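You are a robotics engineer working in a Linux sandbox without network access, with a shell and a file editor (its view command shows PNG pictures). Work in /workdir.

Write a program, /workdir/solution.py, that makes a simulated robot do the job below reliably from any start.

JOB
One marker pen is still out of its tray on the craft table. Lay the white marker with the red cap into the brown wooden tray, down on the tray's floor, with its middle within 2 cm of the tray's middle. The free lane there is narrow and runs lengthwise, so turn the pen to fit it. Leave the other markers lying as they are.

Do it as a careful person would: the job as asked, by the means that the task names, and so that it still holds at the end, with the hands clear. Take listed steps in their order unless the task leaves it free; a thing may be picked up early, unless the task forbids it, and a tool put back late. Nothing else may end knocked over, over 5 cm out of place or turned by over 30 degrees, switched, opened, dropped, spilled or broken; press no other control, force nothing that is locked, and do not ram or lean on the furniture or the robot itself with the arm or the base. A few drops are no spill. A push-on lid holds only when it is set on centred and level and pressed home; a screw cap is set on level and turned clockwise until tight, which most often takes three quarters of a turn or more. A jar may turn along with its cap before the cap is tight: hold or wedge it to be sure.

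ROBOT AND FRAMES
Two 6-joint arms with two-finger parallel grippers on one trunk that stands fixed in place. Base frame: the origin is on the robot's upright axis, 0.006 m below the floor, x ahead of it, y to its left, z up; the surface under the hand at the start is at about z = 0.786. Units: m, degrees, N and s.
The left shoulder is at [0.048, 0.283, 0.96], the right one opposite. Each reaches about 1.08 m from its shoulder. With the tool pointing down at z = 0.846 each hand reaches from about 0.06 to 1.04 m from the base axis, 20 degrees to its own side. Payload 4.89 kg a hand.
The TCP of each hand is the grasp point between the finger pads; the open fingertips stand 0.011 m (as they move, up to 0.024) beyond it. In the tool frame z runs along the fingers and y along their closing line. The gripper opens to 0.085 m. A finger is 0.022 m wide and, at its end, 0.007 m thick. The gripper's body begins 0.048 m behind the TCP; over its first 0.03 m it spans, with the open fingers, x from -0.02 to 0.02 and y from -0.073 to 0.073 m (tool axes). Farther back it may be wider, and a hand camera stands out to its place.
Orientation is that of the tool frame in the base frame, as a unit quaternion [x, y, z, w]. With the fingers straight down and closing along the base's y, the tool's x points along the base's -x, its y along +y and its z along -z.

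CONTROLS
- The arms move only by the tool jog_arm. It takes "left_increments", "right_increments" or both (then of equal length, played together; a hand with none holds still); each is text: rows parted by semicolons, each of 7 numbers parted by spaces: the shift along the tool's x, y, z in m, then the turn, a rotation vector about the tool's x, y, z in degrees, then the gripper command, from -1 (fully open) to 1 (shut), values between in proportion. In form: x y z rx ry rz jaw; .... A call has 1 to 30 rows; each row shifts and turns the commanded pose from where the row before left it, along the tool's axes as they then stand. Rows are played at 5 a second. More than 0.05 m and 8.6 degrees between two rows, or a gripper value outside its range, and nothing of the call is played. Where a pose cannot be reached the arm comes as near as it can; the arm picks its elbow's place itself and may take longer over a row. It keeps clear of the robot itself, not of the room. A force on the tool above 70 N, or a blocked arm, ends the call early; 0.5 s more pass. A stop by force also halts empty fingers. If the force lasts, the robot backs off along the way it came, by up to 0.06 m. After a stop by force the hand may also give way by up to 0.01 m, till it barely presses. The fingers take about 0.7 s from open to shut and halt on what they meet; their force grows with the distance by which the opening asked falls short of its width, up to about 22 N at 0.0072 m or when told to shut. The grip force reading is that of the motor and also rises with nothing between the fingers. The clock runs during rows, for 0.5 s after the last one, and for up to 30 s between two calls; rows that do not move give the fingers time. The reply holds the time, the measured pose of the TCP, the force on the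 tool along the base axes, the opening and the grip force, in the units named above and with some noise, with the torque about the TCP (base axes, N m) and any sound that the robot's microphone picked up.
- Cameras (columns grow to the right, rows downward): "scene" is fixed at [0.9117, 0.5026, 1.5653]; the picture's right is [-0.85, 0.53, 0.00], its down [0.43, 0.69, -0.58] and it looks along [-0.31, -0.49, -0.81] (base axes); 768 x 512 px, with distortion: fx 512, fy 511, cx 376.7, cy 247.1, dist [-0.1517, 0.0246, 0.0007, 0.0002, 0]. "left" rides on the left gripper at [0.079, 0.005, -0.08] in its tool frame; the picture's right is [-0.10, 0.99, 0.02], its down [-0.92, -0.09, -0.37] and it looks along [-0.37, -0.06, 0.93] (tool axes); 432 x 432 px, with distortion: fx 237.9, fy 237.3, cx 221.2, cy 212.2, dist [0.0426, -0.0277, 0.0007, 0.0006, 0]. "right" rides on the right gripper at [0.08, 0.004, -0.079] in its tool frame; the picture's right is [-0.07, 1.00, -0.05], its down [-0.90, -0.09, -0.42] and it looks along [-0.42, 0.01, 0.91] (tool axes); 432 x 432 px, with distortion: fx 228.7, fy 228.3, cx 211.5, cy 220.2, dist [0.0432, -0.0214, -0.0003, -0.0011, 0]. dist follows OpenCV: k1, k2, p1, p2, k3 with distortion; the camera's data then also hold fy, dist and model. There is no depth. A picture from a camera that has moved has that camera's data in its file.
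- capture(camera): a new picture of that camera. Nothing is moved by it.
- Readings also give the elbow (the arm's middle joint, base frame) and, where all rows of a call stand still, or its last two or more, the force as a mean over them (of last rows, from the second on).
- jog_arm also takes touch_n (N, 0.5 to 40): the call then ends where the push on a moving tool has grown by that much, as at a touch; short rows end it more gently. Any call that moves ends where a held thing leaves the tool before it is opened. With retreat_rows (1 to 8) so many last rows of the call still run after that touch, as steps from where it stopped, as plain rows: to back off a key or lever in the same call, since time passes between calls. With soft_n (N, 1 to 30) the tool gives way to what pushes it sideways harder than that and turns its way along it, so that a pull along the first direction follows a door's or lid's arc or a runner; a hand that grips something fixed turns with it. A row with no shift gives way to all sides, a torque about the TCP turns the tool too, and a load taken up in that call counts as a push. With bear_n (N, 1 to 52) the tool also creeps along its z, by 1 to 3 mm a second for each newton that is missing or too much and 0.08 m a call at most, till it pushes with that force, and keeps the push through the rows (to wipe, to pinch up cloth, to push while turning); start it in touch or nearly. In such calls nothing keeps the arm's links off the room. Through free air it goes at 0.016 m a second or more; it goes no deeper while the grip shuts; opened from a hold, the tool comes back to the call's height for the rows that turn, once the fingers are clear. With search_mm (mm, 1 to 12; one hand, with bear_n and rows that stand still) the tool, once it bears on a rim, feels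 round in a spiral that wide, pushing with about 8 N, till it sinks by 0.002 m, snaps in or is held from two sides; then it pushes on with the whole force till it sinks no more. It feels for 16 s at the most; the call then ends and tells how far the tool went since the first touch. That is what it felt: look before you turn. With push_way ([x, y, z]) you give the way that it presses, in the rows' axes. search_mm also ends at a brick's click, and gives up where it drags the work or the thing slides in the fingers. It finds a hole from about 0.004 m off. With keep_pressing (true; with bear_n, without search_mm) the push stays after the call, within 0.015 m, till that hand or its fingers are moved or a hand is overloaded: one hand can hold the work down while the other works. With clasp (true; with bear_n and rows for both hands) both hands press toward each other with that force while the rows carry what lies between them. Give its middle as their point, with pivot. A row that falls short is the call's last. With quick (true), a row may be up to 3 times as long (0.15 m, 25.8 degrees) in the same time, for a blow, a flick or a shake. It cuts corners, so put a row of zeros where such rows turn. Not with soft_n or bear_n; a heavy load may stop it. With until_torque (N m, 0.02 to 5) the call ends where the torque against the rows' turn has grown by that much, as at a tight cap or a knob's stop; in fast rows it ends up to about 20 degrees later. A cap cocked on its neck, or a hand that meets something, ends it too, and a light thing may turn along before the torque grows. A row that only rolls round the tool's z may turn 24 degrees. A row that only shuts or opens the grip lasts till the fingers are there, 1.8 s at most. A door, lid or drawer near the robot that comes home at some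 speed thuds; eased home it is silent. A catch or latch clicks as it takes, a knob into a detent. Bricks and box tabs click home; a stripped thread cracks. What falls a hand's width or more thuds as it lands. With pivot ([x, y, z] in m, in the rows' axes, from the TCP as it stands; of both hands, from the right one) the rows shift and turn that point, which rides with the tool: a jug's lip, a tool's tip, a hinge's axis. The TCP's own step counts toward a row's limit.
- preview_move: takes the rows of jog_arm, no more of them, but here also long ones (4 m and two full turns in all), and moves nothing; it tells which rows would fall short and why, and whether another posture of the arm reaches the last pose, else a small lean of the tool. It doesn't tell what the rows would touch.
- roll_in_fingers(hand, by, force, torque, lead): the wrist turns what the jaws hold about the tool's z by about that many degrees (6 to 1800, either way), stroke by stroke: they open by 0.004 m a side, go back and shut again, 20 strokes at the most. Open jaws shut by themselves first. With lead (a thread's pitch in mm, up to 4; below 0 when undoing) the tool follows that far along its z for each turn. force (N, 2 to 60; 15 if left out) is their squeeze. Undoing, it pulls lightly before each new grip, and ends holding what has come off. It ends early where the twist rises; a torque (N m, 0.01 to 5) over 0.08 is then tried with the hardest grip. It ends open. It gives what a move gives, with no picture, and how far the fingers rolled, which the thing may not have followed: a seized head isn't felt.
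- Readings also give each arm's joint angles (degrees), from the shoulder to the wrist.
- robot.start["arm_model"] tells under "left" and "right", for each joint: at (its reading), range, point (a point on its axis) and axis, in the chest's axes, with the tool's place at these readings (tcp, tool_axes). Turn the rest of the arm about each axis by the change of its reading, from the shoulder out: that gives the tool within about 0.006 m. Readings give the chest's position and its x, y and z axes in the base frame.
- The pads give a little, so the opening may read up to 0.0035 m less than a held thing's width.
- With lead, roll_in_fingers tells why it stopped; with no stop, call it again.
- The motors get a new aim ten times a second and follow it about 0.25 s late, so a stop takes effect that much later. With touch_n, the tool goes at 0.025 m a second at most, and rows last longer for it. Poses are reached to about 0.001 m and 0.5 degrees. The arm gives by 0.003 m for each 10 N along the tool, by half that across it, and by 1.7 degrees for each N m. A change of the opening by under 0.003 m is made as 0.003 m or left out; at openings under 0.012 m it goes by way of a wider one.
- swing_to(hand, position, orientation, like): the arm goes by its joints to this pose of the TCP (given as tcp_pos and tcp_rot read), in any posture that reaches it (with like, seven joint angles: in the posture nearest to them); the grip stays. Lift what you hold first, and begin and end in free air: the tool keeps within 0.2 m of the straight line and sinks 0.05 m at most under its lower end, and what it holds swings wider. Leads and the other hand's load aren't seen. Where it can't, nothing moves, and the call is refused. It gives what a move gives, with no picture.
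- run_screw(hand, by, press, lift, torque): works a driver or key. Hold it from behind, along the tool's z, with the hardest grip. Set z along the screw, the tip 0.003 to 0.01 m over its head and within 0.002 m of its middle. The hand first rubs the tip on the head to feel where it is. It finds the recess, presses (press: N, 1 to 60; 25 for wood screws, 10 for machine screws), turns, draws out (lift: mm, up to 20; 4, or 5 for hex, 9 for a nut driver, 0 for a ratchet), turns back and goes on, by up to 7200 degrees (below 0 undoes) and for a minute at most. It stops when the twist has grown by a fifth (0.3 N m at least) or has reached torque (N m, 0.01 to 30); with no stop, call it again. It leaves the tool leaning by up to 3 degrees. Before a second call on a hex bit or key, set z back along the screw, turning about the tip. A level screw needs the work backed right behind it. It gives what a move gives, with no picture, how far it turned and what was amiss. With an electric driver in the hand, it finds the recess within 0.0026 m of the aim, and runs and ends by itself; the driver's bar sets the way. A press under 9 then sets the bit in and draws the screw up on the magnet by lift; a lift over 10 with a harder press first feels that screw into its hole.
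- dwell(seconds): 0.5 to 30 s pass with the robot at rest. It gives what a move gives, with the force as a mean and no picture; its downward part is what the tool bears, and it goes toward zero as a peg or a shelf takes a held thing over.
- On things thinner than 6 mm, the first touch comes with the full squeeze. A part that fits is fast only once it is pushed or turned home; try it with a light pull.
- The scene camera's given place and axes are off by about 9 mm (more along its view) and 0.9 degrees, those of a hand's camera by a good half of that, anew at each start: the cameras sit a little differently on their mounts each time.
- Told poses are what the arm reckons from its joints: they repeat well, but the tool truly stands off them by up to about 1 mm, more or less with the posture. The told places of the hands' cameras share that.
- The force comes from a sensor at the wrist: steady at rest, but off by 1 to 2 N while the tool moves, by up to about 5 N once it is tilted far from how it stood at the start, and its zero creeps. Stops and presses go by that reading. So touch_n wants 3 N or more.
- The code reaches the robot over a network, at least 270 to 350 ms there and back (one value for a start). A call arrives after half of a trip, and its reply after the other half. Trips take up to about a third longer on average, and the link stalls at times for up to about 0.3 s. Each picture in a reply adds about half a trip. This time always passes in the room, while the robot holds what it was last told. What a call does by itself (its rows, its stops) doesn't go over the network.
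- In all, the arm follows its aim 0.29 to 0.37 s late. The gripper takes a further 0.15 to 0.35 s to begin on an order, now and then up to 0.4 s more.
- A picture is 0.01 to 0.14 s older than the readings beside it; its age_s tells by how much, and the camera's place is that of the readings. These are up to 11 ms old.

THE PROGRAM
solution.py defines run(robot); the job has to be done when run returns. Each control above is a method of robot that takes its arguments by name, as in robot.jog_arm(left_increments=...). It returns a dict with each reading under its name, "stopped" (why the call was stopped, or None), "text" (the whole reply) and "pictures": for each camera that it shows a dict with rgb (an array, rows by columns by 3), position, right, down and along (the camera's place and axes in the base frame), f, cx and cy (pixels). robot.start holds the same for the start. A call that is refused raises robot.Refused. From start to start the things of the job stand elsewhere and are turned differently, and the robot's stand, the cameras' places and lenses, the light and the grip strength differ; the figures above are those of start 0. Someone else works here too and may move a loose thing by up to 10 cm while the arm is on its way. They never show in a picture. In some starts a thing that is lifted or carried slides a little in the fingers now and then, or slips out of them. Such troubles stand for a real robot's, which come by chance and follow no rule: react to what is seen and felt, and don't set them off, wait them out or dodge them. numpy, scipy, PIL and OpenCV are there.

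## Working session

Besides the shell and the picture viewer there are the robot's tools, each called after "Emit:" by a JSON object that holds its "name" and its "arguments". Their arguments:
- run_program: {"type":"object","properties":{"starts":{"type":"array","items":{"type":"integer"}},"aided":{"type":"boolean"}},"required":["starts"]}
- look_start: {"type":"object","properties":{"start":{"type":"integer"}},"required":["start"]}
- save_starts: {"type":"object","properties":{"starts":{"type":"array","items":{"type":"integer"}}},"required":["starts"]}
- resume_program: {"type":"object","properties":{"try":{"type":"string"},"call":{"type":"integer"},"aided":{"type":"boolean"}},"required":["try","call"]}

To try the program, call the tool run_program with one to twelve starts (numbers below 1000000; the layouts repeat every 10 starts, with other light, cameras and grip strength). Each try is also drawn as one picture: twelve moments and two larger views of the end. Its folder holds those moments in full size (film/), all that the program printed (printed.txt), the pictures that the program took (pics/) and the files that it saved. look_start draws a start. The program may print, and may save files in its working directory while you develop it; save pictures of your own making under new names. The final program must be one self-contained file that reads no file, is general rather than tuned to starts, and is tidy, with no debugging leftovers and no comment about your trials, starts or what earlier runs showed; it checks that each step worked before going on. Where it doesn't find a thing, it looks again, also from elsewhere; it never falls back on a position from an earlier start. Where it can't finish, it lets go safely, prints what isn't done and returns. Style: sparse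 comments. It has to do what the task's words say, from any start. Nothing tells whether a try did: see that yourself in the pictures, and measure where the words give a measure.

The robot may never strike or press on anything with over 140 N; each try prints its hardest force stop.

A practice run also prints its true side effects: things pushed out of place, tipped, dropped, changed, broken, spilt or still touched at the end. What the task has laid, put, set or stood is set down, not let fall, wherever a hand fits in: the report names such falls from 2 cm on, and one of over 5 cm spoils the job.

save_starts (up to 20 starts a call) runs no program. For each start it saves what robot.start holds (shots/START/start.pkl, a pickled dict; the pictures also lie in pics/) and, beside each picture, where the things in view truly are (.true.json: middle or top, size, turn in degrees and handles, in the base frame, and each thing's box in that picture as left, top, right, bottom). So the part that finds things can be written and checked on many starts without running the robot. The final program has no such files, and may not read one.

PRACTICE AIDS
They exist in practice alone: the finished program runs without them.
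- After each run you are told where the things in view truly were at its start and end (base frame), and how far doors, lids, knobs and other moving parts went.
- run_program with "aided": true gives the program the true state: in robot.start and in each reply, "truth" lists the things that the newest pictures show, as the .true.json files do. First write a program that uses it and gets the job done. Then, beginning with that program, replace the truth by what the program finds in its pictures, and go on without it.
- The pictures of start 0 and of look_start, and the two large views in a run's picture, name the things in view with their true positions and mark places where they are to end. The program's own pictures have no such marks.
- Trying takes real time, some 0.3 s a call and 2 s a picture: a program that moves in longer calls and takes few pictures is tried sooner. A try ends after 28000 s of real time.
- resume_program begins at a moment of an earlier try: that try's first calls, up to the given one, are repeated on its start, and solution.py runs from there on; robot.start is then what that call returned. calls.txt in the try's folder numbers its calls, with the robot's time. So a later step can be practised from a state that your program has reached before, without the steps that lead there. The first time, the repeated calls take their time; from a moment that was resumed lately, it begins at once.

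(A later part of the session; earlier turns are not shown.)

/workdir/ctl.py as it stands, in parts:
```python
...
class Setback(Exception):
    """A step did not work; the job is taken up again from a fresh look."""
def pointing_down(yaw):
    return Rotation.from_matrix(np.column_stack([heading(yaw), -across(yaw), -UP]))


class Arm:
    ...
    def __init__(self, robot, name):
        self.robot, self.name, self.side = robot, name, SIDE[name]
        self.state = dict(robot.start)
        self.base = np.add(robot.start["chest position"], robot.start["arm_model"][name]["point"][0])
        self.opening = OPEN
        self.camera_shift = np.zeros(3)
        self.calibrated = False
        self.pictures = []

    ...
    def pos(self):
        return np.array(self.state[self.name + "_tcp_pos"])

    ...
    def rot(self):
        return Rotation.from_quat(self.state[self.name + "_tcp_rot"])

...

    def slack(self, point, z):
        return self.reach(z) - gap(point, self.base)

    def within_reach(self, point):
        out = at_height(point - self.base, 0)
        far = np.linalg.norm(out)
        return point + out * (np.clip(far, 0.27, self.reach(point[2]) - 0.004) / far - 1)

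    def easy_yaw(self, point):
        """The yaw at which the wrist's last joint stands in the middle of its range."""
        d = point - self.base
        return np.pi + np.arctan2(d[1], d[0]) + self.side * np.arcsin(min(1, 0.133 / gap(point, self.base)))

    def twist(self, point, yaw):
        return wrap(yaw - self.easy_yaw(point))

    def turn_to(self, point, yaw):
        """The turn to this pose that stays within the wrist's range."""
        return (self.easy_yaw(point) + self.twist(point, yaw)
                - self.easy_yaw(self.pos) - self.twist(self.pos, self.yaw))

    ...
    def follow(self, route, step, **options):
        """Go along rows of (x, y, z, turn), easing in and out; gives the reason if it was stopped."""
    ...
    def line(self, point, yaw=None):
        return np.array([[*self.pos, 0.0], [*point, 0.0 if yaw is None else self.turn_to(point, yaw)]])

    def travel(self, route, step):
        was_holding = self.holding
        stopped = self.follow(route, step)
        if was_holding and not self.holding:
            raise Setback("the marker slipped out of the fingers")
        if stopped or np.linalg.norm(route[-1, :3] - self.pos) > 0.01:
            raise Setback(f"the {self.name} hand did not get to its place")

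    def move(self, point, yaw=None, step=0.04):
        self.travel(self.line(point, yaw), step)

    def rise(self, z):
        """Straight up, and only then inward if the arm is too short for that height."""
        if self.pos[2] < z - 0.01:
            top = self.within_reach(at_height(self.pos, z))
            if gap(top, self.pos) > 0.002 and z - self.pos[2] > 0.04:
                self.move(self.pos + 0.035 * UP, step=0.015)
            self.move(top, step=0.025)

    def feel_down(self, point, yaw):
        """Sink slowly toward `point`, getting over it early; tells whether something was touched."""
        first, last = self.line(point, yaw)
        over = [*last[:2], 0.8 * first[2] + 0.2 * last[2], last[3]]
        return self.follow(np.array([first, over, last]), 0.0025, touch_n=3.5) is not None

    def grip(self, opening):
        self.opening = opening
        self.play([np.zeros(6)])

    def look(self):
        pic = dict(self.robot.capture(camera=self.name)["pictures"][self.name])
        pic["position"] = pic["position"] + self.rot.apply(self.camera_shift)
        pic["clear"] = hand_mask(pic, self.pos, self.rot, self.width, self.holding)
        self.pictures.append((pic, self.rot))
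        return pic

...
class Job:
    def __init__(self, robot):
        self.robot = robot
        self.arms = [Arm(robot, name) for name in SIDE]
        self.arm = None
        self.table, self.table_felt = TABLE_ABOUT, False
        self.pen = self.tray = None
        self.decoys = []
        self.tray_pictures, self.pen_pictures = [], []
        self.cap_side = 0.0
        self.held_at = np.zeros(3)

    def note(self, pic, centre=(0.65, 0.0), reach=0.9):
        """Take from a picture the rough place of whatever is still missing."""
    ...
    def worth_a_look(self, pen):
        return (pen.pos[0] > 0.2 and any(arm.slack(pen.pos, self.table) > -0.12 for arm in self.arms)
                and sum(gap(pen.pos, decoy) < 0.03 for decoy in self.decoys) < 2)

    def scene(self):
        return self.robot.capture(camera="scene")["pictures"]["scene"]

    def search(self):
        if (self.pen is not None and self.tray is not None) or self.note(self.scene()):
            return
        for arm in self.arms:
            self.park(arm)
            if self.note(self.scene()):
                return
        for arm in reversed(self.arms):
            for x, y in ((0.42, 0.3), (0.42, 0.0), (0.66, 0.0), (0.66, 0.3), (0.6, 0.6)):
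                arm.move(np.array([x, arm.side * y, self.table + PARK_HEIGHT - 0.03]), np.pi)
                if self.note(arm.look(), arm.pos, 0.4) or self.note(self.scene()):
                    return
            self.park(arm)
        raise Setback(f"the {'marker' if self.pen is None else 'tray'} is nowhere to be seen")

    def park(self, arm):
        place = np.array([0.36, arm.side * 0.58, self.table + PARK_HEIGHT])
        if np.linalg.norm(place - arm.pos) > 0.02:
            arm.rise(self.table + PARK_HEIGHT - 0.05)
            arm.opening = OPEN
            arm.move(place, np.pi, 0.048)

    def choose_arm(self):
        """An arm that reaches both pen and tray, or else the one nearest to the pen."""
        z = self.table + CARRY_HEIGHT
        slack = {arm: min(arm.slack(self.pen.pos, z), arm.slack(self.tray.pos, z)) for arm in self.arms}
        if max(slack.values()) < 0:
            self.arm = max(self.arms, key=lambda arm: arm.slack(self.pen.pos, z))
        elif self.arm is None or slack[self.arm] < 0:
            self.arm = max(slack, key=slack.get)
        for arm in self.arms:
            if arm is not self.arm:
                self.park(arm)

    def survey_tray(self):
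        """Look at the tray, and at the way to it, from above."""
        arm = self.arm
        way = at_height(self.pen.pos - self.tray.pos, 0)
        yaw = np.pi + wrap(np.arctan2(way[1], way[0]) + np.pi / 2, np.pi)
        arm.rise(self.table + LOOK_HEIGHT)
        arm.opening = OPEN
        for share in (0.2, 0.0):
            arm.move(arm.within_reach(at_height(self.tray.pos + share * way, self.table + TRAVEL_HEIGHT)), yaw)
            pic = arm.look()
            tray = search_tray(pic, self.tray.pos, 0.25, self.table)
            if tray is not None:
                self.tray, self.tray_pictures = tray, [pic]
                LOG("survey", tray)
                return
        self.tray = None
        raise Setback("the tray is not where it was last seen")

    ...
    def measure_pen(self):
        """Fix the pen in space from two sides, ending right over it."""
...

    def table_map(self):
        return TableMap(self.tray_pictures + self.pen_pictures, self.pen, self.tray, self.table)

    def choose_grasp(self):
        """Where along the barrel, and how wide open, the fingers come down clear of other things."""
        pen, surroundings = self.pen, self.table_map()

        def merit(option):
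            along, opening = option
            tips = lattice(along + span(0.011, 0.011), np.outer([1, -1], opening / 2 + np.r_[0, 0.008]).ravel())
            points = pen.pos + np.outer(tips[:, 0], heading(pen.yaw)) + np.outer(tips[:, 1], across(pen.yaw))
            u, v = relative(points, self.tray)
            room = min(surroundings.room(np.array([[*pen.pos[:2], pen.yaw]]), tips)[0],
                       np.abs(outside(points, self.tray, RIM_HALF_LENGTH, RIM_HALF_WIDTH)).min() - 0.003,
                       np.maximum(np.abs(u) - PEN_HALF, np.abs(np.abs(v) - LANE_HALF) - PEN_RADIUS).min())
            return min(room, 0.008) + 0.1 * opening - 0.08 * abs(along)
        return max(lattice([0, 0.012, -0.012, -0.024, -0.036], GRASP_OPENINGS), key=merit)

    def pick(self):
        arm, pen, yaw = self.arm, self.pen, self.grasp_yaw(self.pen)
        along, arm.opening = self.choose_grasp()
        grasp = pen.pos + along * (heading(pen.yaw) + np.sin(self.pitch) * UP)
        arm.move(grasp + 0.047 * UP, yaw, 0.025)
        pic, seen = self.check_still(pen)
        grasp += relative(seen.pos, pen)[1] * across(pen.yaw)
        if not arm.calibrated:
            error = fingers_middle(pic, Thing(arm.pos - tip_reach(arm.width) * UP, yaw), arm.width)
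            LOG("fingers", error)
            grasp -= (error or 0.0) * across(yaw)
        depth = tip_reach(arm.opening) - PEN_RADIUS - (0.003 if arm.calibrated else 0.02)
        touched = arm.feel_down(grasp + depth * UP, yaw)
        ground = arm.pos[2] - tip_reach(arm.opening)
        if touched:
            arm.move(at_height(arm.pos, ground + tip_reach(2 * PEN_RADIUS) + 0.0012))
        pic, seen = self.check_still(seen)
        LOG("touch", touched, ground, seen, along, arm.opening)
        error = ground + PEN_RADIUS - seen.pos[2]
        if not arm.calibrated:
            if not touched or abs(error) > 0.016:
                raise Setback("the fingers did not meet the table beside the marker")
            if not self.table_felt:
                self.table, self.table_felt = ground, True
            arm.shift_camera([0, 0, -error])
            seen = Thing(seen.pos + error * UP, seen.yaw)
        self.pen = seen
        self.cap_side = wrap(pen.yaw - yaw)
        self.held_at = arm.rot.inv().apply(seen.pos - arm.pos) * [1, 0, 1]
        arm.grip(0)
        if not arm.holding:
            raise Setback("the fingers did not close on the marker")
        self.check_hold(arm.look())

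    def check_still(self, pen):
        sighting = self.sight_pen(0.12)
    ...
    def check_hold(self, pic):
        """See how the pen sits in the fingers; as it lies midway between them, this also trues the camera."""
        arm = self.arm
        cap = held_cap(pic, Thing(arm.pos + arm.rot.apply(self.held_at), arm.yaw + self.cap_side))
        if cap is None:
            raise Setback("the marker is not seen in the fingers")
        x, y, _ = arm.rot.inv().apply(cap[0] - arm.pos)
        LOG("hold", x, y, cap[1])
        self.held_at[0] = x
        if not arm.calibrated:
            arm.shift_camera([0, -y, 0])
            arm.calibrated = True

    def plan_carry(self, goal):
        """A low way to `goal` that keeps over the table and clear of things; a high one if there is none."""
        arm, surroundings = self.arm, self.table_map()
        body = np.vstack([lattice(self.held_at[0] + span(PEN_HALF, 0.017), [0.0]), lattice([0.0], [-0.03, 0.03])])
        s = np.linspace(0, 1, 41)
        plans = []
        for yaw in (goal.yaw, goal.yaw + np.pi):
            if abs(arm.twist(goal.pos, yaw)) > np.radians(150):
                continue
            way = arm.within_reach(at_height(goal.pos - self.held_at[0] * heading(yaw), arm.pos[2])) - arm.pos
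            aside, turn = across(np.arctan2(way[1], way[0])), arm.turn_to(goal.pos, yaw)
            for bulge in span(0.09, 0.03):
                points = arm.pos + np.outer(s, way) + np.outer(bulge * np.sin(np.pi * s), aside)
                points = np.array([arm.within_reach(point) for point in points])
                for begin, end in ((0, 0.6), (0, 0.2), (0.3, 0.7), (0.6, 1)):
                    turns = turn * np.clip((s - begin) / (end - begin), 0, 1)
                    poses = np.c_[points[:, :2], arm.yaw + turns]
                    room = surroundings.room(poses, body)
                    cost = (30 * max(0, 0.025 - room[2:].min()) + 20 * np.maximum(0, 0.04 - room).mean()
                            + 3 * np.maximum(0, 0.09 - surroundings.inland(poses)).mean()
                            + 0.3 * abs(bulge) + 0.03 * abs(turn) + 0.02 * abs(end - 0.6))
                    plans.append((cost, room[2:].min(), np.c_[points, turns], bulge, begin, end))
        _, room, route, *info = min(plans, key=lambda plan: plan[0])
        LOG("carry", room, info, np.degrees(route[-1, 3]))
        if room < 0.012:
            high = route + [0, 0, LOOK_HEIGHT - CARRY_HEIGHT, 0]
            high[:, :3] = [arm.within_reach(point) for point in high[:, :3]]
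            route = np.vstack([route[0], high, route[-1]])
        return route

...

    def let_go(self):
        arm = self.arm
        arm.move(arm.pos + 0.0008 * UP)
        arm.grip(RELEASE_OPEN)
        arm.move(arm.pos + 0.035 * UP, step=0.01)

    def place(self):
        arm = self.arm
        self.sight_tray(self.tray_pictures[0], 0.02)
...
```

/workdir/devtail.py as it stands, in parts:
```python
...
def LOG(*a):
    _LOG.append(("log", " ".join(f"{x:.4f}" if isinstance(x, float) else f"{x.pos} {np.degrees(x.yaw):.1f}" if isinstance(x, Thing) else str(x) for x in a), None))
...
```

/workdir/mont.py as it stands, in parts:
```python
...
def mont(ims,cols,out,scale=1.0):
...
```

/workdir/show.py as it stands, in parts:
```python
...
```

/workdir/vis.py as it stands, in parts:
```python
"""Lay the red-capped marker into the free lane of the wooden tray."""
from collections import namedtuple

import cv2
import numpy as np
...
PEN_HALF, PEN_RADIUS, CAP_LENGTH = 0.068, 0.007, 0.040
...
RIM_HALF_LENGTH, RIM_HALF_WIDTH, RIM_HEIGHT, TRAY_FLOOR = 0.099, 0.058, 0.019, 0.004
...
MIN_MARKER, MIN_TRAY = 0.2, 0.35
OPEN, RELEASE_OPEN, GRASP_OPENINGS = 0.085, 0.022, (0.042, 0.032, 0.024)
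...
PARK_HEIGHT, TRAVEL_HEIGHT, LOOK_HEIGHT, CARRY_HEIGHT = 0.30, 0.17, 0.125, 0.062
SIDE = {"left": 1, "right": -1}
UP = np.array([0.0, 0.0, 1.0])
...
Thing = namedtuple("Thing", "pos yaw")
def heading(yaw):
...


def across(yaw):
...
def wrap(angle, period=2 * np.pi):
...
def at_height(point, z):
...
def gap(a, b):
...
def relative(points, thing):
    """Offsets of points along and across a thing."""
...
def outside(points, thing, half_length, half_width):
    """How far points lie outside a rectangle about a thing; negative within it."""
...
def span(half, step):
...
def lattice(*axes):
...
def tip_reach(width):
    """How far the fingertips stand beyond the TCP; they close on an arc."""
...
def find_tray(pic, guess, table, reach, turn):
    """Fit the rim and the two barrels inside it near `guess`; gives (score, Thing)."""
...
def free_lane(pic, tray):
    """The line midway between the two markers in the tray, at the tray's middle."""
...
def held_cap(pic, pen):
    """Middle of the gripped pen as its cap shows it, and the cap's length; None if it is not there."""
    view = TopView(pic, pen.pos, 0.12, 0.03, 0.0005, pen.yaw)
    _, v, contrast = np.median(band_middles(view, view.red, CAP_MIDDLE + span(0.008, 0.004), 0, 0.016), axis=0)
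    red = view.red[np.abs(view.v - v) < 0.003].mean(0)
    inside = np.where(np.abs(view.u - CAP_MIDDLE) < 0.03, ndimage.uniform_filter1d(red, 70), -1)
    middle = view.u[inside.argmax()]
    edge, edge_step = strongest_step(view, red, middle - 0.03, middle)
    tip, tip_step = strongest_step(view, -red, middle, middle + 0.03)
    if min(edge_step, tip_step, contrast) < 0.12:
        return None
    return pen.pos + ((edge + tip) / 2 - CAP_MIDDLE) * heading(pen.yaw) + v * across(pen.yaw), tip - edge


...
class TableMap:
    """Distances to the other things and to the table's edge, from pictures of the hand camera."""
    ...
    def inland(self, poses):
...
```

```bash
cd /workdir && cat mont.py; python - <<'E'
import cv2,glob,numpy as np
from mont import mont
ims=[]
for d in sorted(glob.glob('runs/007_*')):
    im=cv2.imread(d+'/map.png'); im=cv2.resize(im,(330,330)); cv2.putText(im,d[9:],(5,15),0,0.5,(255,255,255)); ims.append(im)
mont(ims,5,'view/maps.png',1)
E
```

```text
import cv2,sys,numpy as np
def mont(ims,cols,out,scale=1.0):
    ims=[cv2.resize(i,None,fx=scale,fy=scale,interpolation=cv2.INTER_AREA if scale<1 else cv2.INTER_CUBIC) if scale!=1 else i for i in ims]
    h=max(i.shape[0] for i in ims);w=max(i.shape[1] for i in ims)
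    rows=(len(ims)+cols-1)//cols
    M=np.zeros((rows*h,cols*w,3),np.uint8)
    for k,i in enumerate(ims):
        M[k//cols*h:k//cols*h+i.shape[0],k%cols*w:k%cols*w+i.shape[1]]=i
    cv2.imwrite(out,M)
if __name__=='__main__':
    mont([cv2.imread(p) for p in sys.argv[4:]],int(sys.argv[2]),sys.argv[1],float(sys.argv[3]))
```

View /workdir/view/maps.png

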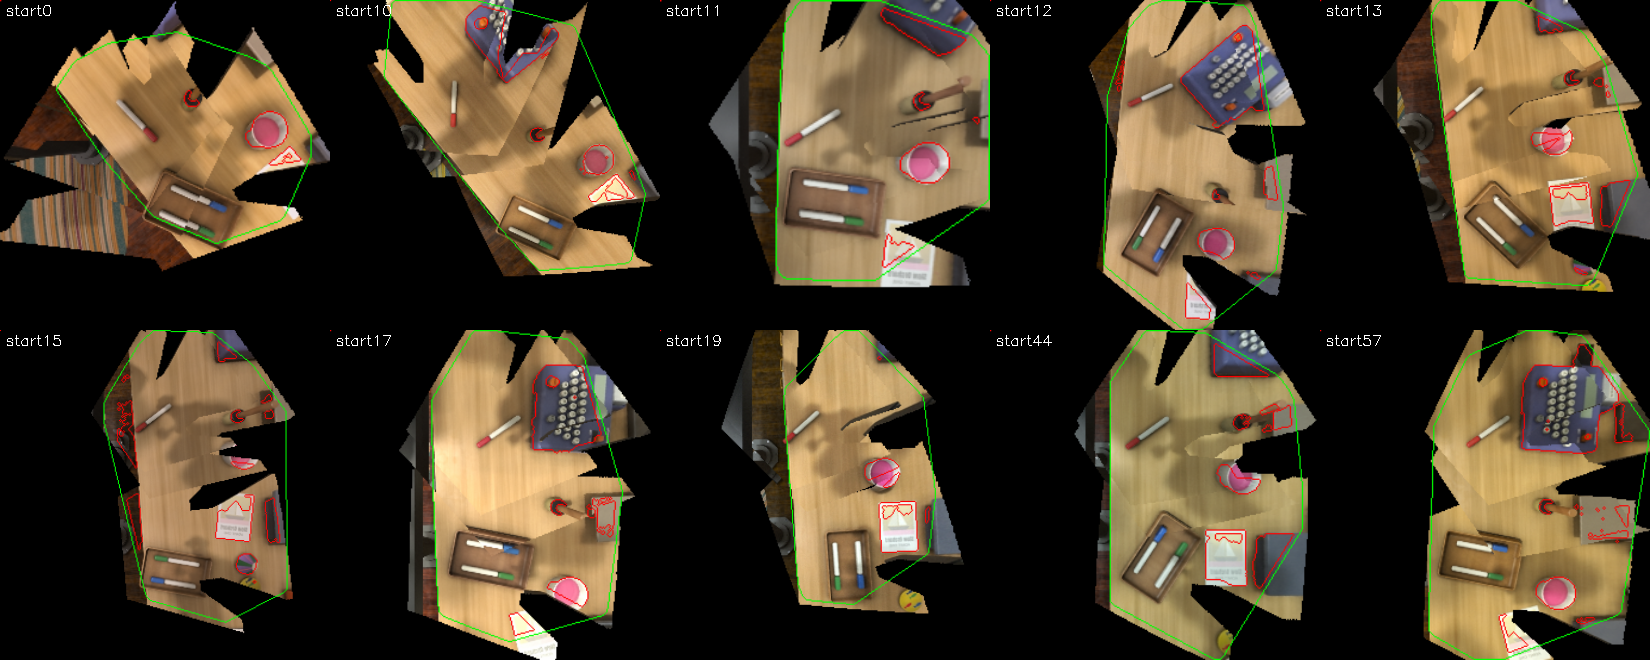

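```bash
cd /workdir && for s in 11 13 15 17 19 57; do python show.py l runs/007_start$s | grep -E "==|hold|carry|down" | tr '\n' ' ' | sed 's/  */ /g'; echo; done; cat data.py; python - <<'E'
import json,glob,numpy as np
for s in range(10):
    T=json.load(open(glob.glob(f'shots/{s}/pics/*scene*.true.json')[0]))
    T=T if isinstance(T,list) else T.get('things',T)
    d={t['name']:t for t in T}
    p=d.get('marker pen');tr=d['game piece tray inside']
    def sl(q): return [round(0.915-np.hypot(q[0]-.06,q[1]-y),2) for y in(.42,-.42)]
    print(s,p and p['centre'],p and sl(p['centre']),tr['top'],sl(tr['top']),round(np.hypot(*tr['top'][:2]),2),p and round(np.hypot(*p['centre'][:2]),2))
E
```

```text
== runs/007_start11 hold -0.0010 -0.0015 0.0420 carry 0.0661 [0.0, 0, 0.6] 39.5758 hold -0.0008 -0.0000 0.0425 down True [ 0.0008 -0.0003 0. ] 
== runs/007_start13 hold -0.0017 -0.0010 0.0415 carry 0.0430 [-0.03, 0, 0.6] 84.9949 hold -0.0020 0.0000 0.0415 down True [0.0001 0.0006 0.0001] 
== runs/007_start15 hold -0.0010 0.0015 0.0415 carry 0.0175 [-0.06, 0.6, 1] 45.7249 hold -0.0000 0.0000 0.0410 down True [-0.0005 -0.0007 0.0021] 
== runs/007_start17 hold -0.0008 -0.0030 0.0420 carry 0.0360 [0.06, 0.3, 0.7] 46.7758 hold 0.0004 -0.0005 0.0415 down True [ 0.0001 -0.0004 0.0023] 
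== runs/007_start19 hold -0.0009 -0.0060 0.0415 carry 0.0626 [-0.03, 0, 0.6] -52.8876 hold -0.0001 0.0010 0.0395 hold 0.0001 0.0010 0.0395 down True [-0.0003 0.0004 0.0054] 
== runs/007_start57 hold -0.0003 -0.0020 0.0420 carry 0.0342 [0.03, 0.3, 0.7] 46.3039 hold 0.0002 -0.0000 0.0420 down True [ 0.0003 -0.0002 -0.0001] 
import json,pickle,glob,os,numpy as np
def starts():
    for s in sorted(int(os.path.basename(p)) for p in glob.glob('shots/*')):
        st=pickle.load(open(f'shots/{s}/start.pkl','rb'))
        T=json.load(open(f'shots/{s}/pics/000_scene.true.json'))['things']
        pens=[t for t in T if t['name']=='marker pen']
        tray=[t for t in T if t['name']=='game piece tray inside'][0]
        yield s,st,pens,tray
0 [0.915, 0.126, 0.797] [np.float64(0.01), np.float64(-0.1)] [0.901, 0.155, 0.79] [np.float64(0.03), np.float64(-0.1)] 0.91 0.92
1 [0.359, 0.032, 0.784] [np.float64(0.43), np.float64(0.37)] [0.355, 0.065, 0.777] [np.float64(0.45), np.float64(0.35)] 0.36 0.36
2 [0.764, -0.358, 0.8] [np.float64(-0.13), np.float64(0.21)] [0.736, -0.375, 0.793] [np.float64(-0.13), np.float64(0.24)] 0.83 0.84
3 [0.492, 0.136, 0.788] [np.float64(0.4), np.float64(0.21)] [0.469, 0.16, 0.781] [np.float64(0.43), np.float64(0.21)] 0.5 0.51
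4 [0.33, 0.14, 0.8] [np.float64(0.53), np.float64(0.29)] [0.358, 0.158, 0.793] [np.float64(0.52), np.float64(0.26)] 0.39 0.36
5 [0.404, 0.268, 0.798] [np.float64(0.54), np.float64(0.15)] [0.41, 0.236, 0.791] [np.float64(0.52), np.float64(0.17)] 0.47 0.48
6 [0.36, -0.1, 0.799] [np.float64(0.31), np.float64(0.48)] [0.339, -0.076, 0.792] [np.float64(0.35), np.float64(0.47)] 0.35 0.37
7 [0.365, -0.016, 0.801] [np.float64(0.38), np.float64(0.41)] [0.358, 0.016, 0.794] [np.float64(0.41), np.float64(0.39)] 0.36 0.37
8 [0.618, 0.18, 0.785] [np.float64(0.31), np.float64(0.1)] [0.586, 0.178, 0.778] [np.float64(0.34), np.float64(0.12)] 0.61 0.64
9 [0.493, 0.203, 0.793] [np.float64(0.43), np.float64(0.16)] [0.46, 0.205, 0.786] [np.float64(0.46), np.float64(0.17)] 0.5 0.53
```

```bash
cd /workdir && python show.py ljt runs/007_start19 | sed -n '14,60p' | cut -c1-150; python show.py t runs/007_start15 runs/007_start17 | cut -c1-70
```

```text
     touch True 0.7820 [ 0.331  -0.1884  0.7869] 138.6 0.0000 0.0420
18 25.3 l [0.334, -0.1838, 0.8076] w 0.0133 Fz 0.4  
   19 25.3 pen [0.331, -0.181, 0.789] y139 t0 tray [0.46, 0.205, 0.786] 176
     hold -0.0009 -0.0060 0.0415
     tray 0.7588 [0.4645 0.2039 0.786 ] 86.0
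22 27.9 l [0.3342, -0.1837, 0.8438] w 0.0133 Fz -0.6  
     carry 0.0626 [-0.03, 0, 0.6] -52.8876
24 32.0 l [0.4657, 0.2045, 0.8441] w 0.013 Fz -0.2  
   25 32.0 pen [0.465, 0.208, 0.821] y86 t2 tray [0.46, 0.205, 0.786] 176
     hold -0.0001 0.0010 0.0395
     tray 0.7118 [0.4605 0.2059 0.786 ] 86.5
     lane [0.4615 0.2058 0.786 ] 86.4 -0.0011 -0.0043
29 34.0 l [0.4619, 0.2058, 0.844] w 0.013 Fz -0.3  
   30 34.0 pen [0.462, 0.21, 0.821] y86 t2 tray [0.46, 0.205, 0.786] 176
     hold 0.0001 0.0010 0.0395
     tray 0.7126 [0.4585 0.2059 0.786 ] 84.0
     lane [0.4612 0.2056 0.786 ] 85.9 0.0004 -0.0007
34 38.1 l [0.4609, 0.2058, 0.817] w 0.013 Fz 0.6 row 14 (left hand): the force on the tool changed 
     down True [-0.0003  0.0004  0.0054]
36 39.5 l [0.461, 0.2059, 0.8178] w 0.013 Fz 0.7  
37 41.1 l [0.461, 0.2061, 0.8177] w 0.0216 Fz 0.0  
38 43.1 l [0.4604, 0.2058, 0.853] w 0.0216 Fz -0.4  
39 44.9 l [0.4601, 0.2057, 0.9069] w 0.0216 Fz -0.5  
40 47.2 l [0.4107, 0.209, 0.9526] w 0.0853 Fz -0.2  
   41 47.2 pen [0.461, 0.21, 0.793] y86 t0 tray [0.46, 0.205, 0.786] 176
42 49.5 l [0.4628, 0.2039, 0.9062] w 0.0853 Fz 0.0  
     measure [0.4623 0.205  0.7925] 86.0 0.0040 0.0006
     tray 0.8727 [0.4615 0.2029 0.786 ] 85.5
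     verify [0.0008 0.0021 0.0065] 0.0040
== runs/007_start15
   0 0 pen [0.345, -0.216, 0.794] y142 t0 tray [0.41, 0.236, 0.791] -8
   19 26.0 pen [0.344, -0.216, 0.794] y144 t0 tray [0.41, 0.236, 0.791
   25 32.9 pen [0.406, 0.236, 0.831] y-171 t1 tray [0.41, 0.236, 0.791
   36 46.2 pen [0.406, 0.235, 0.798] y-170 t0 tray [0.41, 0.236, 0.791
== runs/007_start17
   0 0 pen [0.381, -0.309, 0.797] y145 t0 tray [0.358, 0.016, 0.794] 1
   25 32.5 pen [0.356, 0.017, 0.831] y-168 t2 tray [0.358, 0.016, 0.79
   36 45.0 pen [0.358, 0.015, 0.801] y-169 t0 tray [0.358, 0.016, 0.79
```

```bash
cd /workdir && cp ctl.py ctl_v1.py && cp vis.py vis_v1.py && python - <<'E'
import re
v=open('vis.py').read()
v=v.replace("from collections import namedtuple\n","from collections import namedtuple\nfrom contextlib import suppress\n")
v=v.replace('''    """Middle of the gripped pen as its cap shows it, and the cap's length; None if it is not there."""''','''    """Middle of the gripped pen as its cap shows it; None if the cap is not there."""''')
v=v.replace("+ v * across(pen.yaw), tip - edge\n","+ v * across(pen.yaw)\n")
open('vis.py','w').write(v)

c=open('ctl.py').read()
def rep(a,b):
    global c
    assert c.count(a)==1,(c.count(a),a)
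    c=c.replace(a,b)
def between(a,b,new):
    global c
    i=c.index(a); j=c.index(b,i) if b else len(c)
    c=c[:i]+new+c[j:]

rep('''        self.pen = self.tray = None
        self.decoys = []
        self.tray_pictures, self.pen_pictures = [], []
        self.cap_side = 0.0
''','''        self.pen = self.tray = self.map = None
        self.decoys = []
        self.tray_pictures, self.pen_pictures = [], []
        self.pitch = self.cap_side = 0.0
''')
rep('''            for x, y in ((0.42, 0.3), (0.42, 0.0), (0.66, 0.0), (0.66, 0.3), (0.6, 0.6)):
                arm.move(np.array([x, arm.side * y, self.table + PARK_HEIGHT - 0.03]), np.pi)
                if self.note(arm.look(), arm.pos, 0.4) or self.note(self.scene()):
''','''            for x, y, z in SEARCH_POSTS:
                arm.move(arm.within_reach(np.array([x, arm.side * y, self.table + z])), np.pi)
                if self.note(arm.look(), arm.pos, 0.45) or self.note(self.scene()):
''')
between('    def choose_arm(self):','    def survey_tray','''    def slack(self, arm, point):
        return arm.reach(self.table + CARRY_HEIGHT) - gap(point, arm.base)

    def best_arm(self, first, second):
        """The arm that reaches `first` and, if it can be, `second`; the one in use is preferred."""
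        def merit(arm):
            a, b = self.slack(arm, first.pos), self.slack(arm, second.pos)
            return min(a, 0), min(b, 0), arm is self.arm, min(a, b)
        return max(self.arms, key=merit)

    def use(self, chosen):
        self.arm = chosen
        for arm in self.arms:
            if arm is not chosen:
                self.park(arm)

''')
rep('''    def slack(self, point, z):
        return self.reach(z) - gap(point, self.base)

''','')
rep("any(arm.slack(pen.pos, self.table) > -0.12 for arm in self.arms)","any(self.slack(arm, pen.pos) > -0.14 for arm in self.arms)")
between('    def table_map(self):','    def choose_grasp','''    def in_place(self):
        """Whether the pen just measured lies flat on the tray's floor, near its middle."""
        return (gap(self.pen.pos, self.tray.pos) < 0.13 and self.sight_tray(self.pen_pictures[-1])
                and gap(self.pen.pos, self.tray.pos) < 0.016
                and self.pen.pos[2] - self.tray.pos[2] < PEN_RADIUS + 0.007 and abs(self.pitch) < 0.08)

    def map_table(self):
        self.map = TableMap(self.tray_pictures + self.pen_pictures, self.pen, self.tray, self.table)

''')
rep("        pen, surroundings = self.pen, self.table_map()\n","        pen = self.pen\n        self.map_table()\n")
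rep("            room = min(surroundings.room(np.array([[*pen.pos[:2], pen.yaw]]), tips)[0],\n",
    "            room = min(self.map.room(np.array([[*pen.pos[:2], pen.yaw]]), tips)[0],\n                       self.slack(self.arm, points.mean(0)),\n")
rep('''        along, arm.opening = self.choose_grasp()
''','''        along, opening = self.choose_grasp()
        arm.opening = opening
''')
rep("depth = tip_reach(arm.opening) -","depth = tip_reach(opening) -")
rep("ground = arm.pos[2] - tip_reach(arm.opening)","ground = arm.pos[2] - tip_reach(opening)")
rep('''        if not arm.holding:
            raise Setback("the fingers did not close''','''        if not arm.holding:
            arm.grip(opening)
            raise Setback("the fingers did not close''')
rep('''        cap = held_cap(pic, Thing(arm.pos + arm.rot.apply(self.held_at), arm.yaw + self.cap_side))
        if cap is None:
            raise Setback("the marker is not seen in the fingers")
        x, y, _ = arm.rot.inv().apply(cap[0] - arm.pos)
        LOG("hold", x, y, cap[1])
''','''        middle = held_cap(pic, Thing(arm.pos + arm.rot.apply(self.held_at), arm.yaw + self.cap_side))
        if middle is None:
            raise Setback("the marker is not seen in the fingers")
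        x, y, _ = arm.rot.inv().apply(middle - arm.pos)
        LOG("hold", x, y)
''')
between('    def plan_carry(self, goal):',None,'''    def footprint(self):
        """The held pen and the fingers, along and across the tool's x."""
        return np.vstack([lattice(self.held_at[0] + span(PEN_HALF, 0.017), [0.0]), lattice([0.0], [-0.03, 0.03])])

    def droop(self):
        return PEN_HALF * abs(np.sin(self.pitch))

    def plan_carry(self, goal):
        """A low way to `goal` that keeps over the table and clear of things; a high one if there is none."""
        arm = self.arm
        s = np.linspace(0, 1, 41)
        plans = []
        for yaw in (goal.yaw, goal.yaw + np.pi):
            if abs(arm.twist(goal.pos, yaw)) > np.radians(150):
                continue
            way = arm.within_reach(at_height(goal.pos - self.held_at[0] * heading(yaw), arm.pos[2])) - arm.pos
            aside, turn = across(np.arctan2(way[1], way[0])), arm.turn_to(goal.pos, yaw)
            for bulge in span(0.09, 0.03):
                points = arm.pos + np.outer(s, way) + np.outer(bulge * np.sin(np.pi * s), aside)
                points = np.array([arm.within_reach(point) for point in points])
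                gone = np.linalg.norm(points - arm.pos, axis=1)
                for begin, end in ((0, 0.6), (0, 0.2), (0.3, 0.7), (0.6, 1)):
                    turns = turn * np.clip((s - begin) / (end - begin), 0, 1)
                    poses = np.c_[points[:, :2], arm.yaw + turns]
                    room = self.map.room(poses, self.footprint())
                    # A tight beginning is no fault as long as the way leads out of it.
                    room += np.maximum(0, 0.018 - room[0] - 0.3 * gone)
                    cost = (30 * max(0, 0.025 - room.min()) + 20 * np.maximum(0, 0.04 - room).mean()
                            + 3 * np.maximum(0, 0.09 - self.map.inland(poses)).mean()
                            + 0.3 * abs(bulge) + 0.03 * abs(turn) + 0.02 * abs(end - 0.6))
                    plans.append((cost, room.min(), np.c_[points, turns]))
        _, room, route = min(plans, key=lambda plan: plan[0])
        LOG("carry", room, np.degrees(route[-1, 3]))
        if room < 0.012:
            high = route + [0, 0, LOOK_HEIGHT - CARRY_HEIGHT, 0]
            high[:, :3] = [arm.within_reach(point) for point in high[:, :3]]
            route = np.vstack([route[0], high, route[-1]])
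        return route

    def carry(self, goal):
        arm = self.arm
        arm.move(arm.within_reach(at_height(arm.pos, self.table + CARRY_HEIGHT + self.droop())), step=0.012)
        arm.travel(self.plan_carry(goal), 0.03)

    def sight_tray(self, pic):
        """Update the tray's place from a picture; tells whether it was seen."""
        for reach, turn in ((0.03, 8), (0.12, 36)):
            score, tray = find_tray(pic, self.tray, self.table, reach, turn)
            LOG("tray", score, tray)
            if score > MIN_TRAY:
                self.tray = tray
                return True
        return False

    def tool_pose_for(self, place):
        """The TCP's place and yaw that put the held pen down at `place`."""
        yaw = self.arm.yaw + wrap(place.yaw - self.arm.yaw, np.pi)
        return place.pos + PEN_RADIUS * UP - pointing_down(yaw).apply(self.held_at), yaw

    def line_up(self):
        """Bring the pen over the free lane, as both show in one picture; gives the lane."""
        arm = self.arm
        for _ in range(4):
            pic = arm.look()
            self.check_hold(pic)
            if not self.sight_tray(pic):
                break
            lane = free_lane(pic, self.tray)
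            point, yaw = self.tool_pose_for(lane)
            along, aside = relative(arm.pos, Thing(point, yaw))
            LOG("lane", lane, along, aside)
            if abs(aside) < 0.004 and abs(along) < 0.01 and abs(wrap(yaw - arm.yaw)) < 0.05:
                return lane
            arm.move(arm.within_reach(at_height(point, arm.pos[2])), yaw, 0.015)
        self.tray_pictures = []
        raise Setback("the free lane is not seen under the hand")

    def set_down(self, place, leeway):
        """Lower the pen till it bears on `place`, no more than `leeway` too high, and let go."""
        arm = self.arm
        point, yaw = self.tool_pose_for(place)
        touched = arm.feel_down(point - 0.01 * UP, yaw)
        LOG("down", touched, arm.pos - point)
        if not arm.holding:
            raise Setback("the marker slipped out of the fingers")
        if not touched or arm.pos[2] - point[2] > leeway + self.droop():
            raise Setback("the marker did not come to rest at the right height")
        arm.let_go()

    def put_aside(self, taker):
        """Lay the pen on bare table, near where it lay, within reach of the arm `taker`."""
        poses = [*self.pen.pos[:2], self.pen.yaw] + lattice(span(0.4, 0.02), span(0.4, 0.02), [0.0])
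        points = np.c_[poses[:, :2], np.full(len(poses), self.table)]
        margins = [self.map.room(poses, self.footprint()) - 0.03, self.map.inland(poses) - 0.08,
                   outside(points, self.tray, RIM_HALF_LENGTH, RIM_HALF_WIDTH) - 0.09,
                   [min(self.slack(self.arm, point), self.slack(taker, point)) - 0.04 for point in points]]
        cost = np.linalg.norm(points - self.pen.pos, axis=1) - 10 * np.minimum(margins, 0).sum(0)
        spot = Thing(points[cost.argmin()], self.pen.yaw)
        LOG("aside", spot, cost.min())
        self.carry(spot)
        self.set_down(spot, 0.03)

    def place(self):
        taker = self.best_arm(self.tray, self.pen)
        self.sight_tray(self.tray_pictures[0])
        self.map_table()
        if taker is self.arm:
            self.carry(self.tray)
            self.set_down(self.line_up(), 0.009)
        else:
            self.put_aside(taker)

    def clear_hand(self):
        """End a round with the hand empty and raised, whatever went before."""
        arm = self.arm
        with suppress(Setback, self.robot.Refused):
            if arm.holding:
                self.put_aside(arm)
        if self.picked:
            self.pen = Thing(at_height(arm.pos, self.table + 0.011), arm.yaw + self.cap_side)
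            self.picked = False
        with suppress(Setback, self.robot.Refused):
            if arm.holding:
                arm.feel_down(at_height(arm.pos, self.table), arm.yaw)
                arm.let_go()
            arm.rise(self.table + LOOK_HEIGHT)

    def work(self):
        """Look, and move the pen if it is not in place; tells whether it was found in place."""
        self.search()
        if not self.tray_pictures:
            self.use(self.best_arm(self.tray, self.pen))
            self.survey_tray()
        self.use(self.best_arm(self.pen, self.tray))
        self.measure_pen()
        if self.in_place():
            return True
        if self.slack(self.arm, self.pen.pos) > 0 or self.best_arm(self.pen, self.tray) is self.arm:
            self.pick()
            self.place()
        return False


def run(robot):
    job = Job(robot)
    job.note(robot.start["pictures"]["scene"])
    for _ in range(ROUNDS):
        try:
            if job.work():
                print("Done: the red marker lies in the tray's free lane.")
                return
        except (Setback, robot.Refused) as trouble:
            print(f"Setback: {trouble}.")
            LOG("SETBACK", trouble)
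        if job.arm is not None:
            job.clear_hand()
    print("Not done: the red marker was not seen lying in the middle of the tray.")
''')
rep('''    def look(self):
''','''    def let_go(self):
        """Unload the fingertips, so that they drag nothing, then open them a little and leave upward."""
        self.follow(self.line(self.pos + 0.0008 * UP), 0.01)
        self.grip(RELEASE_OPEN)
        self.move(self.within_reach(self.pos + 0.035 * UP), step=0.01)

    def look(self):
''')
rep("        self.pitch = self.cap_side = 0.0\n","        self.picked = False\n        self.pitch = self.cap_side = 0.0\n")
rep('''        self.check_hold(arm.look())

    def check_still''','''        self.picked = True
        self.check_hold(arm.look())

    def check_still''')
open('ctl.py','w').write(c)
v=open('vis.py').read()
v=v.replace('SIDE = {"left"','''SEARCH_POSTS = ((0.36, 0.3, 0.28), (0.36, 0.0, 0.28), (0.36, 0.1, 0.46), (0.62, 0.1, 0.46), (0.62, 0.58, 0.46),
                (0.36, 0.58, 0.46))
ROUNDS = 10
SIDE = {"left"''')
open('vis.py','w').write(v)
E
python - <<'E'
import json
for s in range(10):
    T=json.load(open(f'/workdir/shots/{s}/pics/000_scene.true.json'))['things']
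    print(s,[(t['name'][:12],t.get('centre',t.get('top')),t['size']) for t in T if len(t['size'])>2 and t['size'][2]>0.09 and t.get('centre',t.get('top'))[2]>0.8])
E
```

```text
Traceback (most recent call last):
  File "<stdin>", line 4, in <module>
KeyError: 'size'
```

```bash
cd /workdir && python - <<'E'
import json
T=json.load(open(f'/workdir/shots/4/pics/000_scene.true.json'))['things']
for t in T: print({k:v for k,v in t.items() if k!='box'})
E
python mont.py view/sc.png 2 0.9 shots/4/pics/000_scene.png shots/0/pics/000_scene.png shots/2/pics/000_scene.png shots/6/pics/000_scene.png
```

```text
{'name': 'marker pen', 'centre': [0.38, -0.146, 0.796], 'size': [0.136, 0.015, 0.014], 'yaw': 144.0, 'tilt': 0, 'foot_top_z': [0.789, 0.803]}
{'name': 'game piece tray inside', 'top': [0.358, 0.158, 0.793], 'size': [0.104, 0.18], 'yaw': 33.0}
{'name': 'marker pen', 'centre': [0.385, 0.176, 0.8], 'size': [0.136, 0.015, 0.014], 'yaw': -57.0, 'tilt': 0, 'foot_top_z': [0.793, 0.807]}
{'name': 'marker pen', 'centre': [0.33, 0.14, 0.8], 'size': [0.136, 0.015, 0.014], 'yaw': -57.0, 'tilt': 0, 'foot_top_z': [0.793, 0.807]}
{'name': 'badge press ram', 'centre': [0.753, 0.449, 0.914], 'moves': 'slides', 'axis': [0.0, 0.0, -1.0], 'now': -0.0, 'shut_open': [0.0, 0.064]}
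{'name': 'badge blank with its print', 'centre': [0.543, 0.377, 0.792], 'size': [0.058, 0.058, 0.005], 'yaw': 150.0, 'tilt': 0, 'foot_top_z': [0.789, 0.794]}
{'name': 'badge blank with its print', 'centre': [0.548, 0.292, 0.792], 'size': [0.058, 0.058, 0.005], 'yaw': 121.0, 'tilt': 0, 'foot_top_z': [0.789, 0.794]}
{'name': 'badge blank with its print', 'centre': [0.549, 0.45, 0.792], 'size': [0.058, 0.058, 0.005], 'yaw': 175.0, 'tilt': 0, 'foot_top_z': [0.789, 0.794]}
{'name': 'paint dauber', 'centre': [0.546, -0.179, 0.832], 'size': [0.04, 0.04, 0.085], 'yaw': 70.0, 'tilt': 0, 'foot_top_z': [0.789, 0.874]}
{'name': 'badge press', 'centre': [0.808, 0.449, 0.877], 'size': [0.12, 0.31, 0.175], 'yaw': -90.0, 'tilt': 0, 'foot_top_z': [0.789, 0.964]}
{'name': 'laminator inlet roller', 'centre': [0.775, 0.169, 0.828], 'moves': 'slides', 'axis': [0.0, 0.0, 1.0], 'now': -0.0, 'shut_open': [0.0, 0.003]}
{'name': 'label maker q key', 'centre': [0.579, -0.33, 0.828], 'handles': [[0.579, -0.33, 0.832]], 'moves': 'slides', 'axis': [0.0, 0.0, -1.0], 'now': -0.0, 'shut_open': [0.0, 0.003]}
{'name': 'dish of pink paint', 'centre': [0.551, -0.046, 0.802], 'size': [0.084, 0.082, 0.025], 'yaw': 80.0, 'tilt': 0, 'foot_top_z': [0.789, 0.814]}
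{'name': 'label maker a key', 'centre': [0.558, -0.339, 0.828], 'handles': [[0.558, -0.339, 0.832]], 'moves': 'slides', 'axis': [0.0, 0.0, -1.0], 'now': -0.0, 'shut_open': [0.0, 0.003]}
{'name': 'heat press heat dial', 'centre': [0.635, 0.604, 0.843], 'handles': [[0.635, 0.604, 0.848]], 'moves': 'turns', 'axis': [0.0, 0.0, -1.0], 'pivot': [0.635, 0.604, 0.834], 'now': 0.0, 'shut_open': [0.0, 120.0]}
{'name': 'label maker z key', 'centre': [0.537, -0.347, 0.828], 'handles': [[0.537, -0.347, 0.832]], 'moves': 'slides', 'axis': [0.0, 0.0, -1.0], 'now': -0.0, 'shut_open': [0.0, 0.003]}
```

View /workdir/view/sc.png

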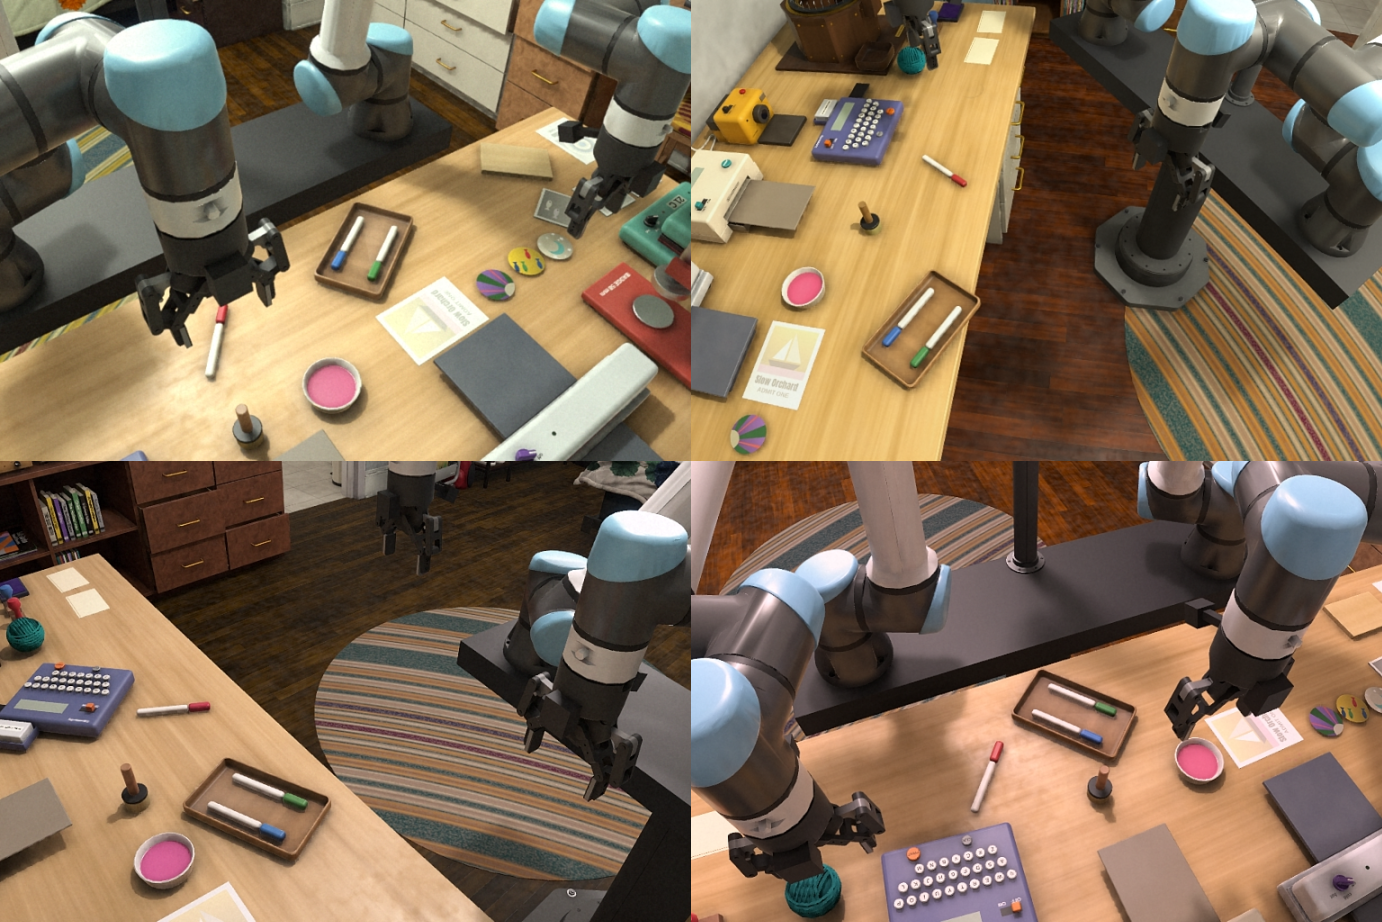

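```bash
cd /workdir && python - <<'E'
import pickle
st=pickle.load(open('shots/4/start.pkl','rb')); print(st['arm_model']['left']['range'], list(st))
c=open('ctl.py').read()
def rep(a,b):
    global c
    assert c.count(a)==1,(c.count(a),a)
    c=c.replace(a,b)
rep('''            for x, y, z in SEARCH_POSTS:
                arm.move(arm.within_reach(np.array([x, arm.side * y, self.table + z])), np.pi)
                if self.note(arm.look(), arm.pos, 0.45) or self.note(self.scene()):
''','''            posts = [(PARK_X, arm.side * y) for y in (PARK_Y, PARK_Y / 2, 0.0)] + [arm.home]
            for post in posts:
                arm.move(arm.within_reach(at_height(post, self.table + PARK_HEIGHT)), np.pi)
                if self.note(arm.look(), arm.pos + [0.15, 0, 0], 0.4) or self.note(self.scene()):
''')
rep("np.array([0.36, arm.side * 0.58, self.table + PARK_HEIGHT])","np.array([PARK_X, arm.side * PARK_Y, self.table + PARK_HEIGHT])")
rep("        self.opening = OPEN\n        self.camera_shift","        self.home = self.pos\n        self.opening = OPEN\n        self.camera_shift")
rep("        self.picked = False\n        self.pitch","        self.pitch")
rep("        self.picked = True\n","")
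rep('''        if self.picked:
            self.pen = Thing(at_height(arm.pos, self.table + 0.011), arm.yaw + self.cap_side)
            self.picked = False
''','''        if arm.opening <= RELEASE_OPEN:
            # Set down or slipped out, the pen is about under the hand.
            self.pen = Thing(at_height(arm.pos, self.table + TRAY_FLOOR + PEN_RADIUS), arm.yaw + self.cap_side)
''')
open('ctl.py','w').write(c)
v=open('vis.py').read()
i=v.index('SEARCH_POSTS');j=v.index('ROUNDS = 10')
v=v[:i]+'PARK_X, PARK_Y = 0.36, 0.58\n'+v[j:]
open('vis.py','w').write(v)
E
cat > scramble.py <<'E'


# ---- practice harness: put the pen somewhere awkward, then run the real program afresh
def _scramble(robot, mode):
    job = Job(robot); job.note(robot.start["pictures"]["scene"])
    for _ in range(4):
        try:
            job.search(); job.use(job.best_arm(job.pen, job.tray))
            if not job.tray_pictures: job.survey_tray()
            job.measure_pen(); job.pick(); job.map_table()
            arm = job.arm
            if mode[0] == "turn":
                arm.move(at_height(arm.pos, job.table + CARRY_HEIGHT), step=0.012)
                p = arm.pos + [mode[2], mode[3], 0]
                arm.move(p, arm.easy_yaw(p) + np.radians(mode[1]))
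                job.set_down(Thing(at_height(arm.pos, job.table), arm.yaw), 0.03)
            else:
                _, u, v, a = mode
                goal = Thing(job.tray.pos + u * heading(job.tray.yaw) + v * across(job.tray.yaw), job.tray.yaw + np.radians(a))
                job.carry(goal)
                if mode[0] == "drop": arm.grip(0.03)
                else: job.set_down(goal, 0.03)
            arm.rise(job.table + 0.2); arm.grip(OPEN)
            break
        except Setback as s:
            LOG("harness setback", s); job.clear_hand()
    LOG("-------- SCRAMBLED", mode)
    robot.start = {**robot.start, **job.arm.state, "pictures": robot.capture(camera="scene")["pictures"]}
_run2 = _run
def _run(robot):
    tr = [t for t in robot.start["truth"] if t["name"] == "game piece tray inside"][0]["top"]
    L = [(.901,.155),(.355,.065),(.736,-.375),(.469,.16),(.358,.158),(.41,.236),(.339,-.076),(.358,.016),(.586,.178),(.46,.205)]
    k = int(np.argmin([gap(tr, p) for p in L]))
    if MODES.get(k): _scramble(robot, MODES[k])
    _run2(robot)
E
(cat vis.py ctl.py devtail.py scramble.py; echo 'MODES={1:("turn",-160,0.03,0),3:("turn",165,0.05,0),5:("drop",0.0,0.033,0),6:("drop",0.02,0.0,50),7:("drop",0.06,0,0),8:("drop",0,0.06,25),9:("lay",0.022,0,0)}') > solution.py; python -c "import solution"
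```

```text
[[-170.0, 170.0], [-95.0, 112.0], [0.0, 0.0], [2.0, 164.0], [-66.0, 273.0], [-170.0, 170.0], [-175.0, 175.0]] ['stopped', 'text', 't', 'left_tcp_pos', 'left_tcp_rot', 'left_wrist_force', 'left_wrist_torque', 'left_width', 'left_grasp_force', 'left_joint angles', 'left_elbow', 'right_tcp_pos', 'right_tcp_rot', 'right_wrist_force', 'right_wrist_torque', 'right_width', 'right_grasp_force', 'right_joint angles', 'right_elbow', 'chest position', 'chest axes', 'pictures', 'arm_model']Traceback (most recent call last):
  File "<string>", line 1, in <module>
    import solution
  File "/workdir/solution.py", line 899, in <module>
    _tm = Job.table_map
          ^^^^^^^^^^^^^
AttributeError: type object 'Job' has no attribute 'table_map'
```

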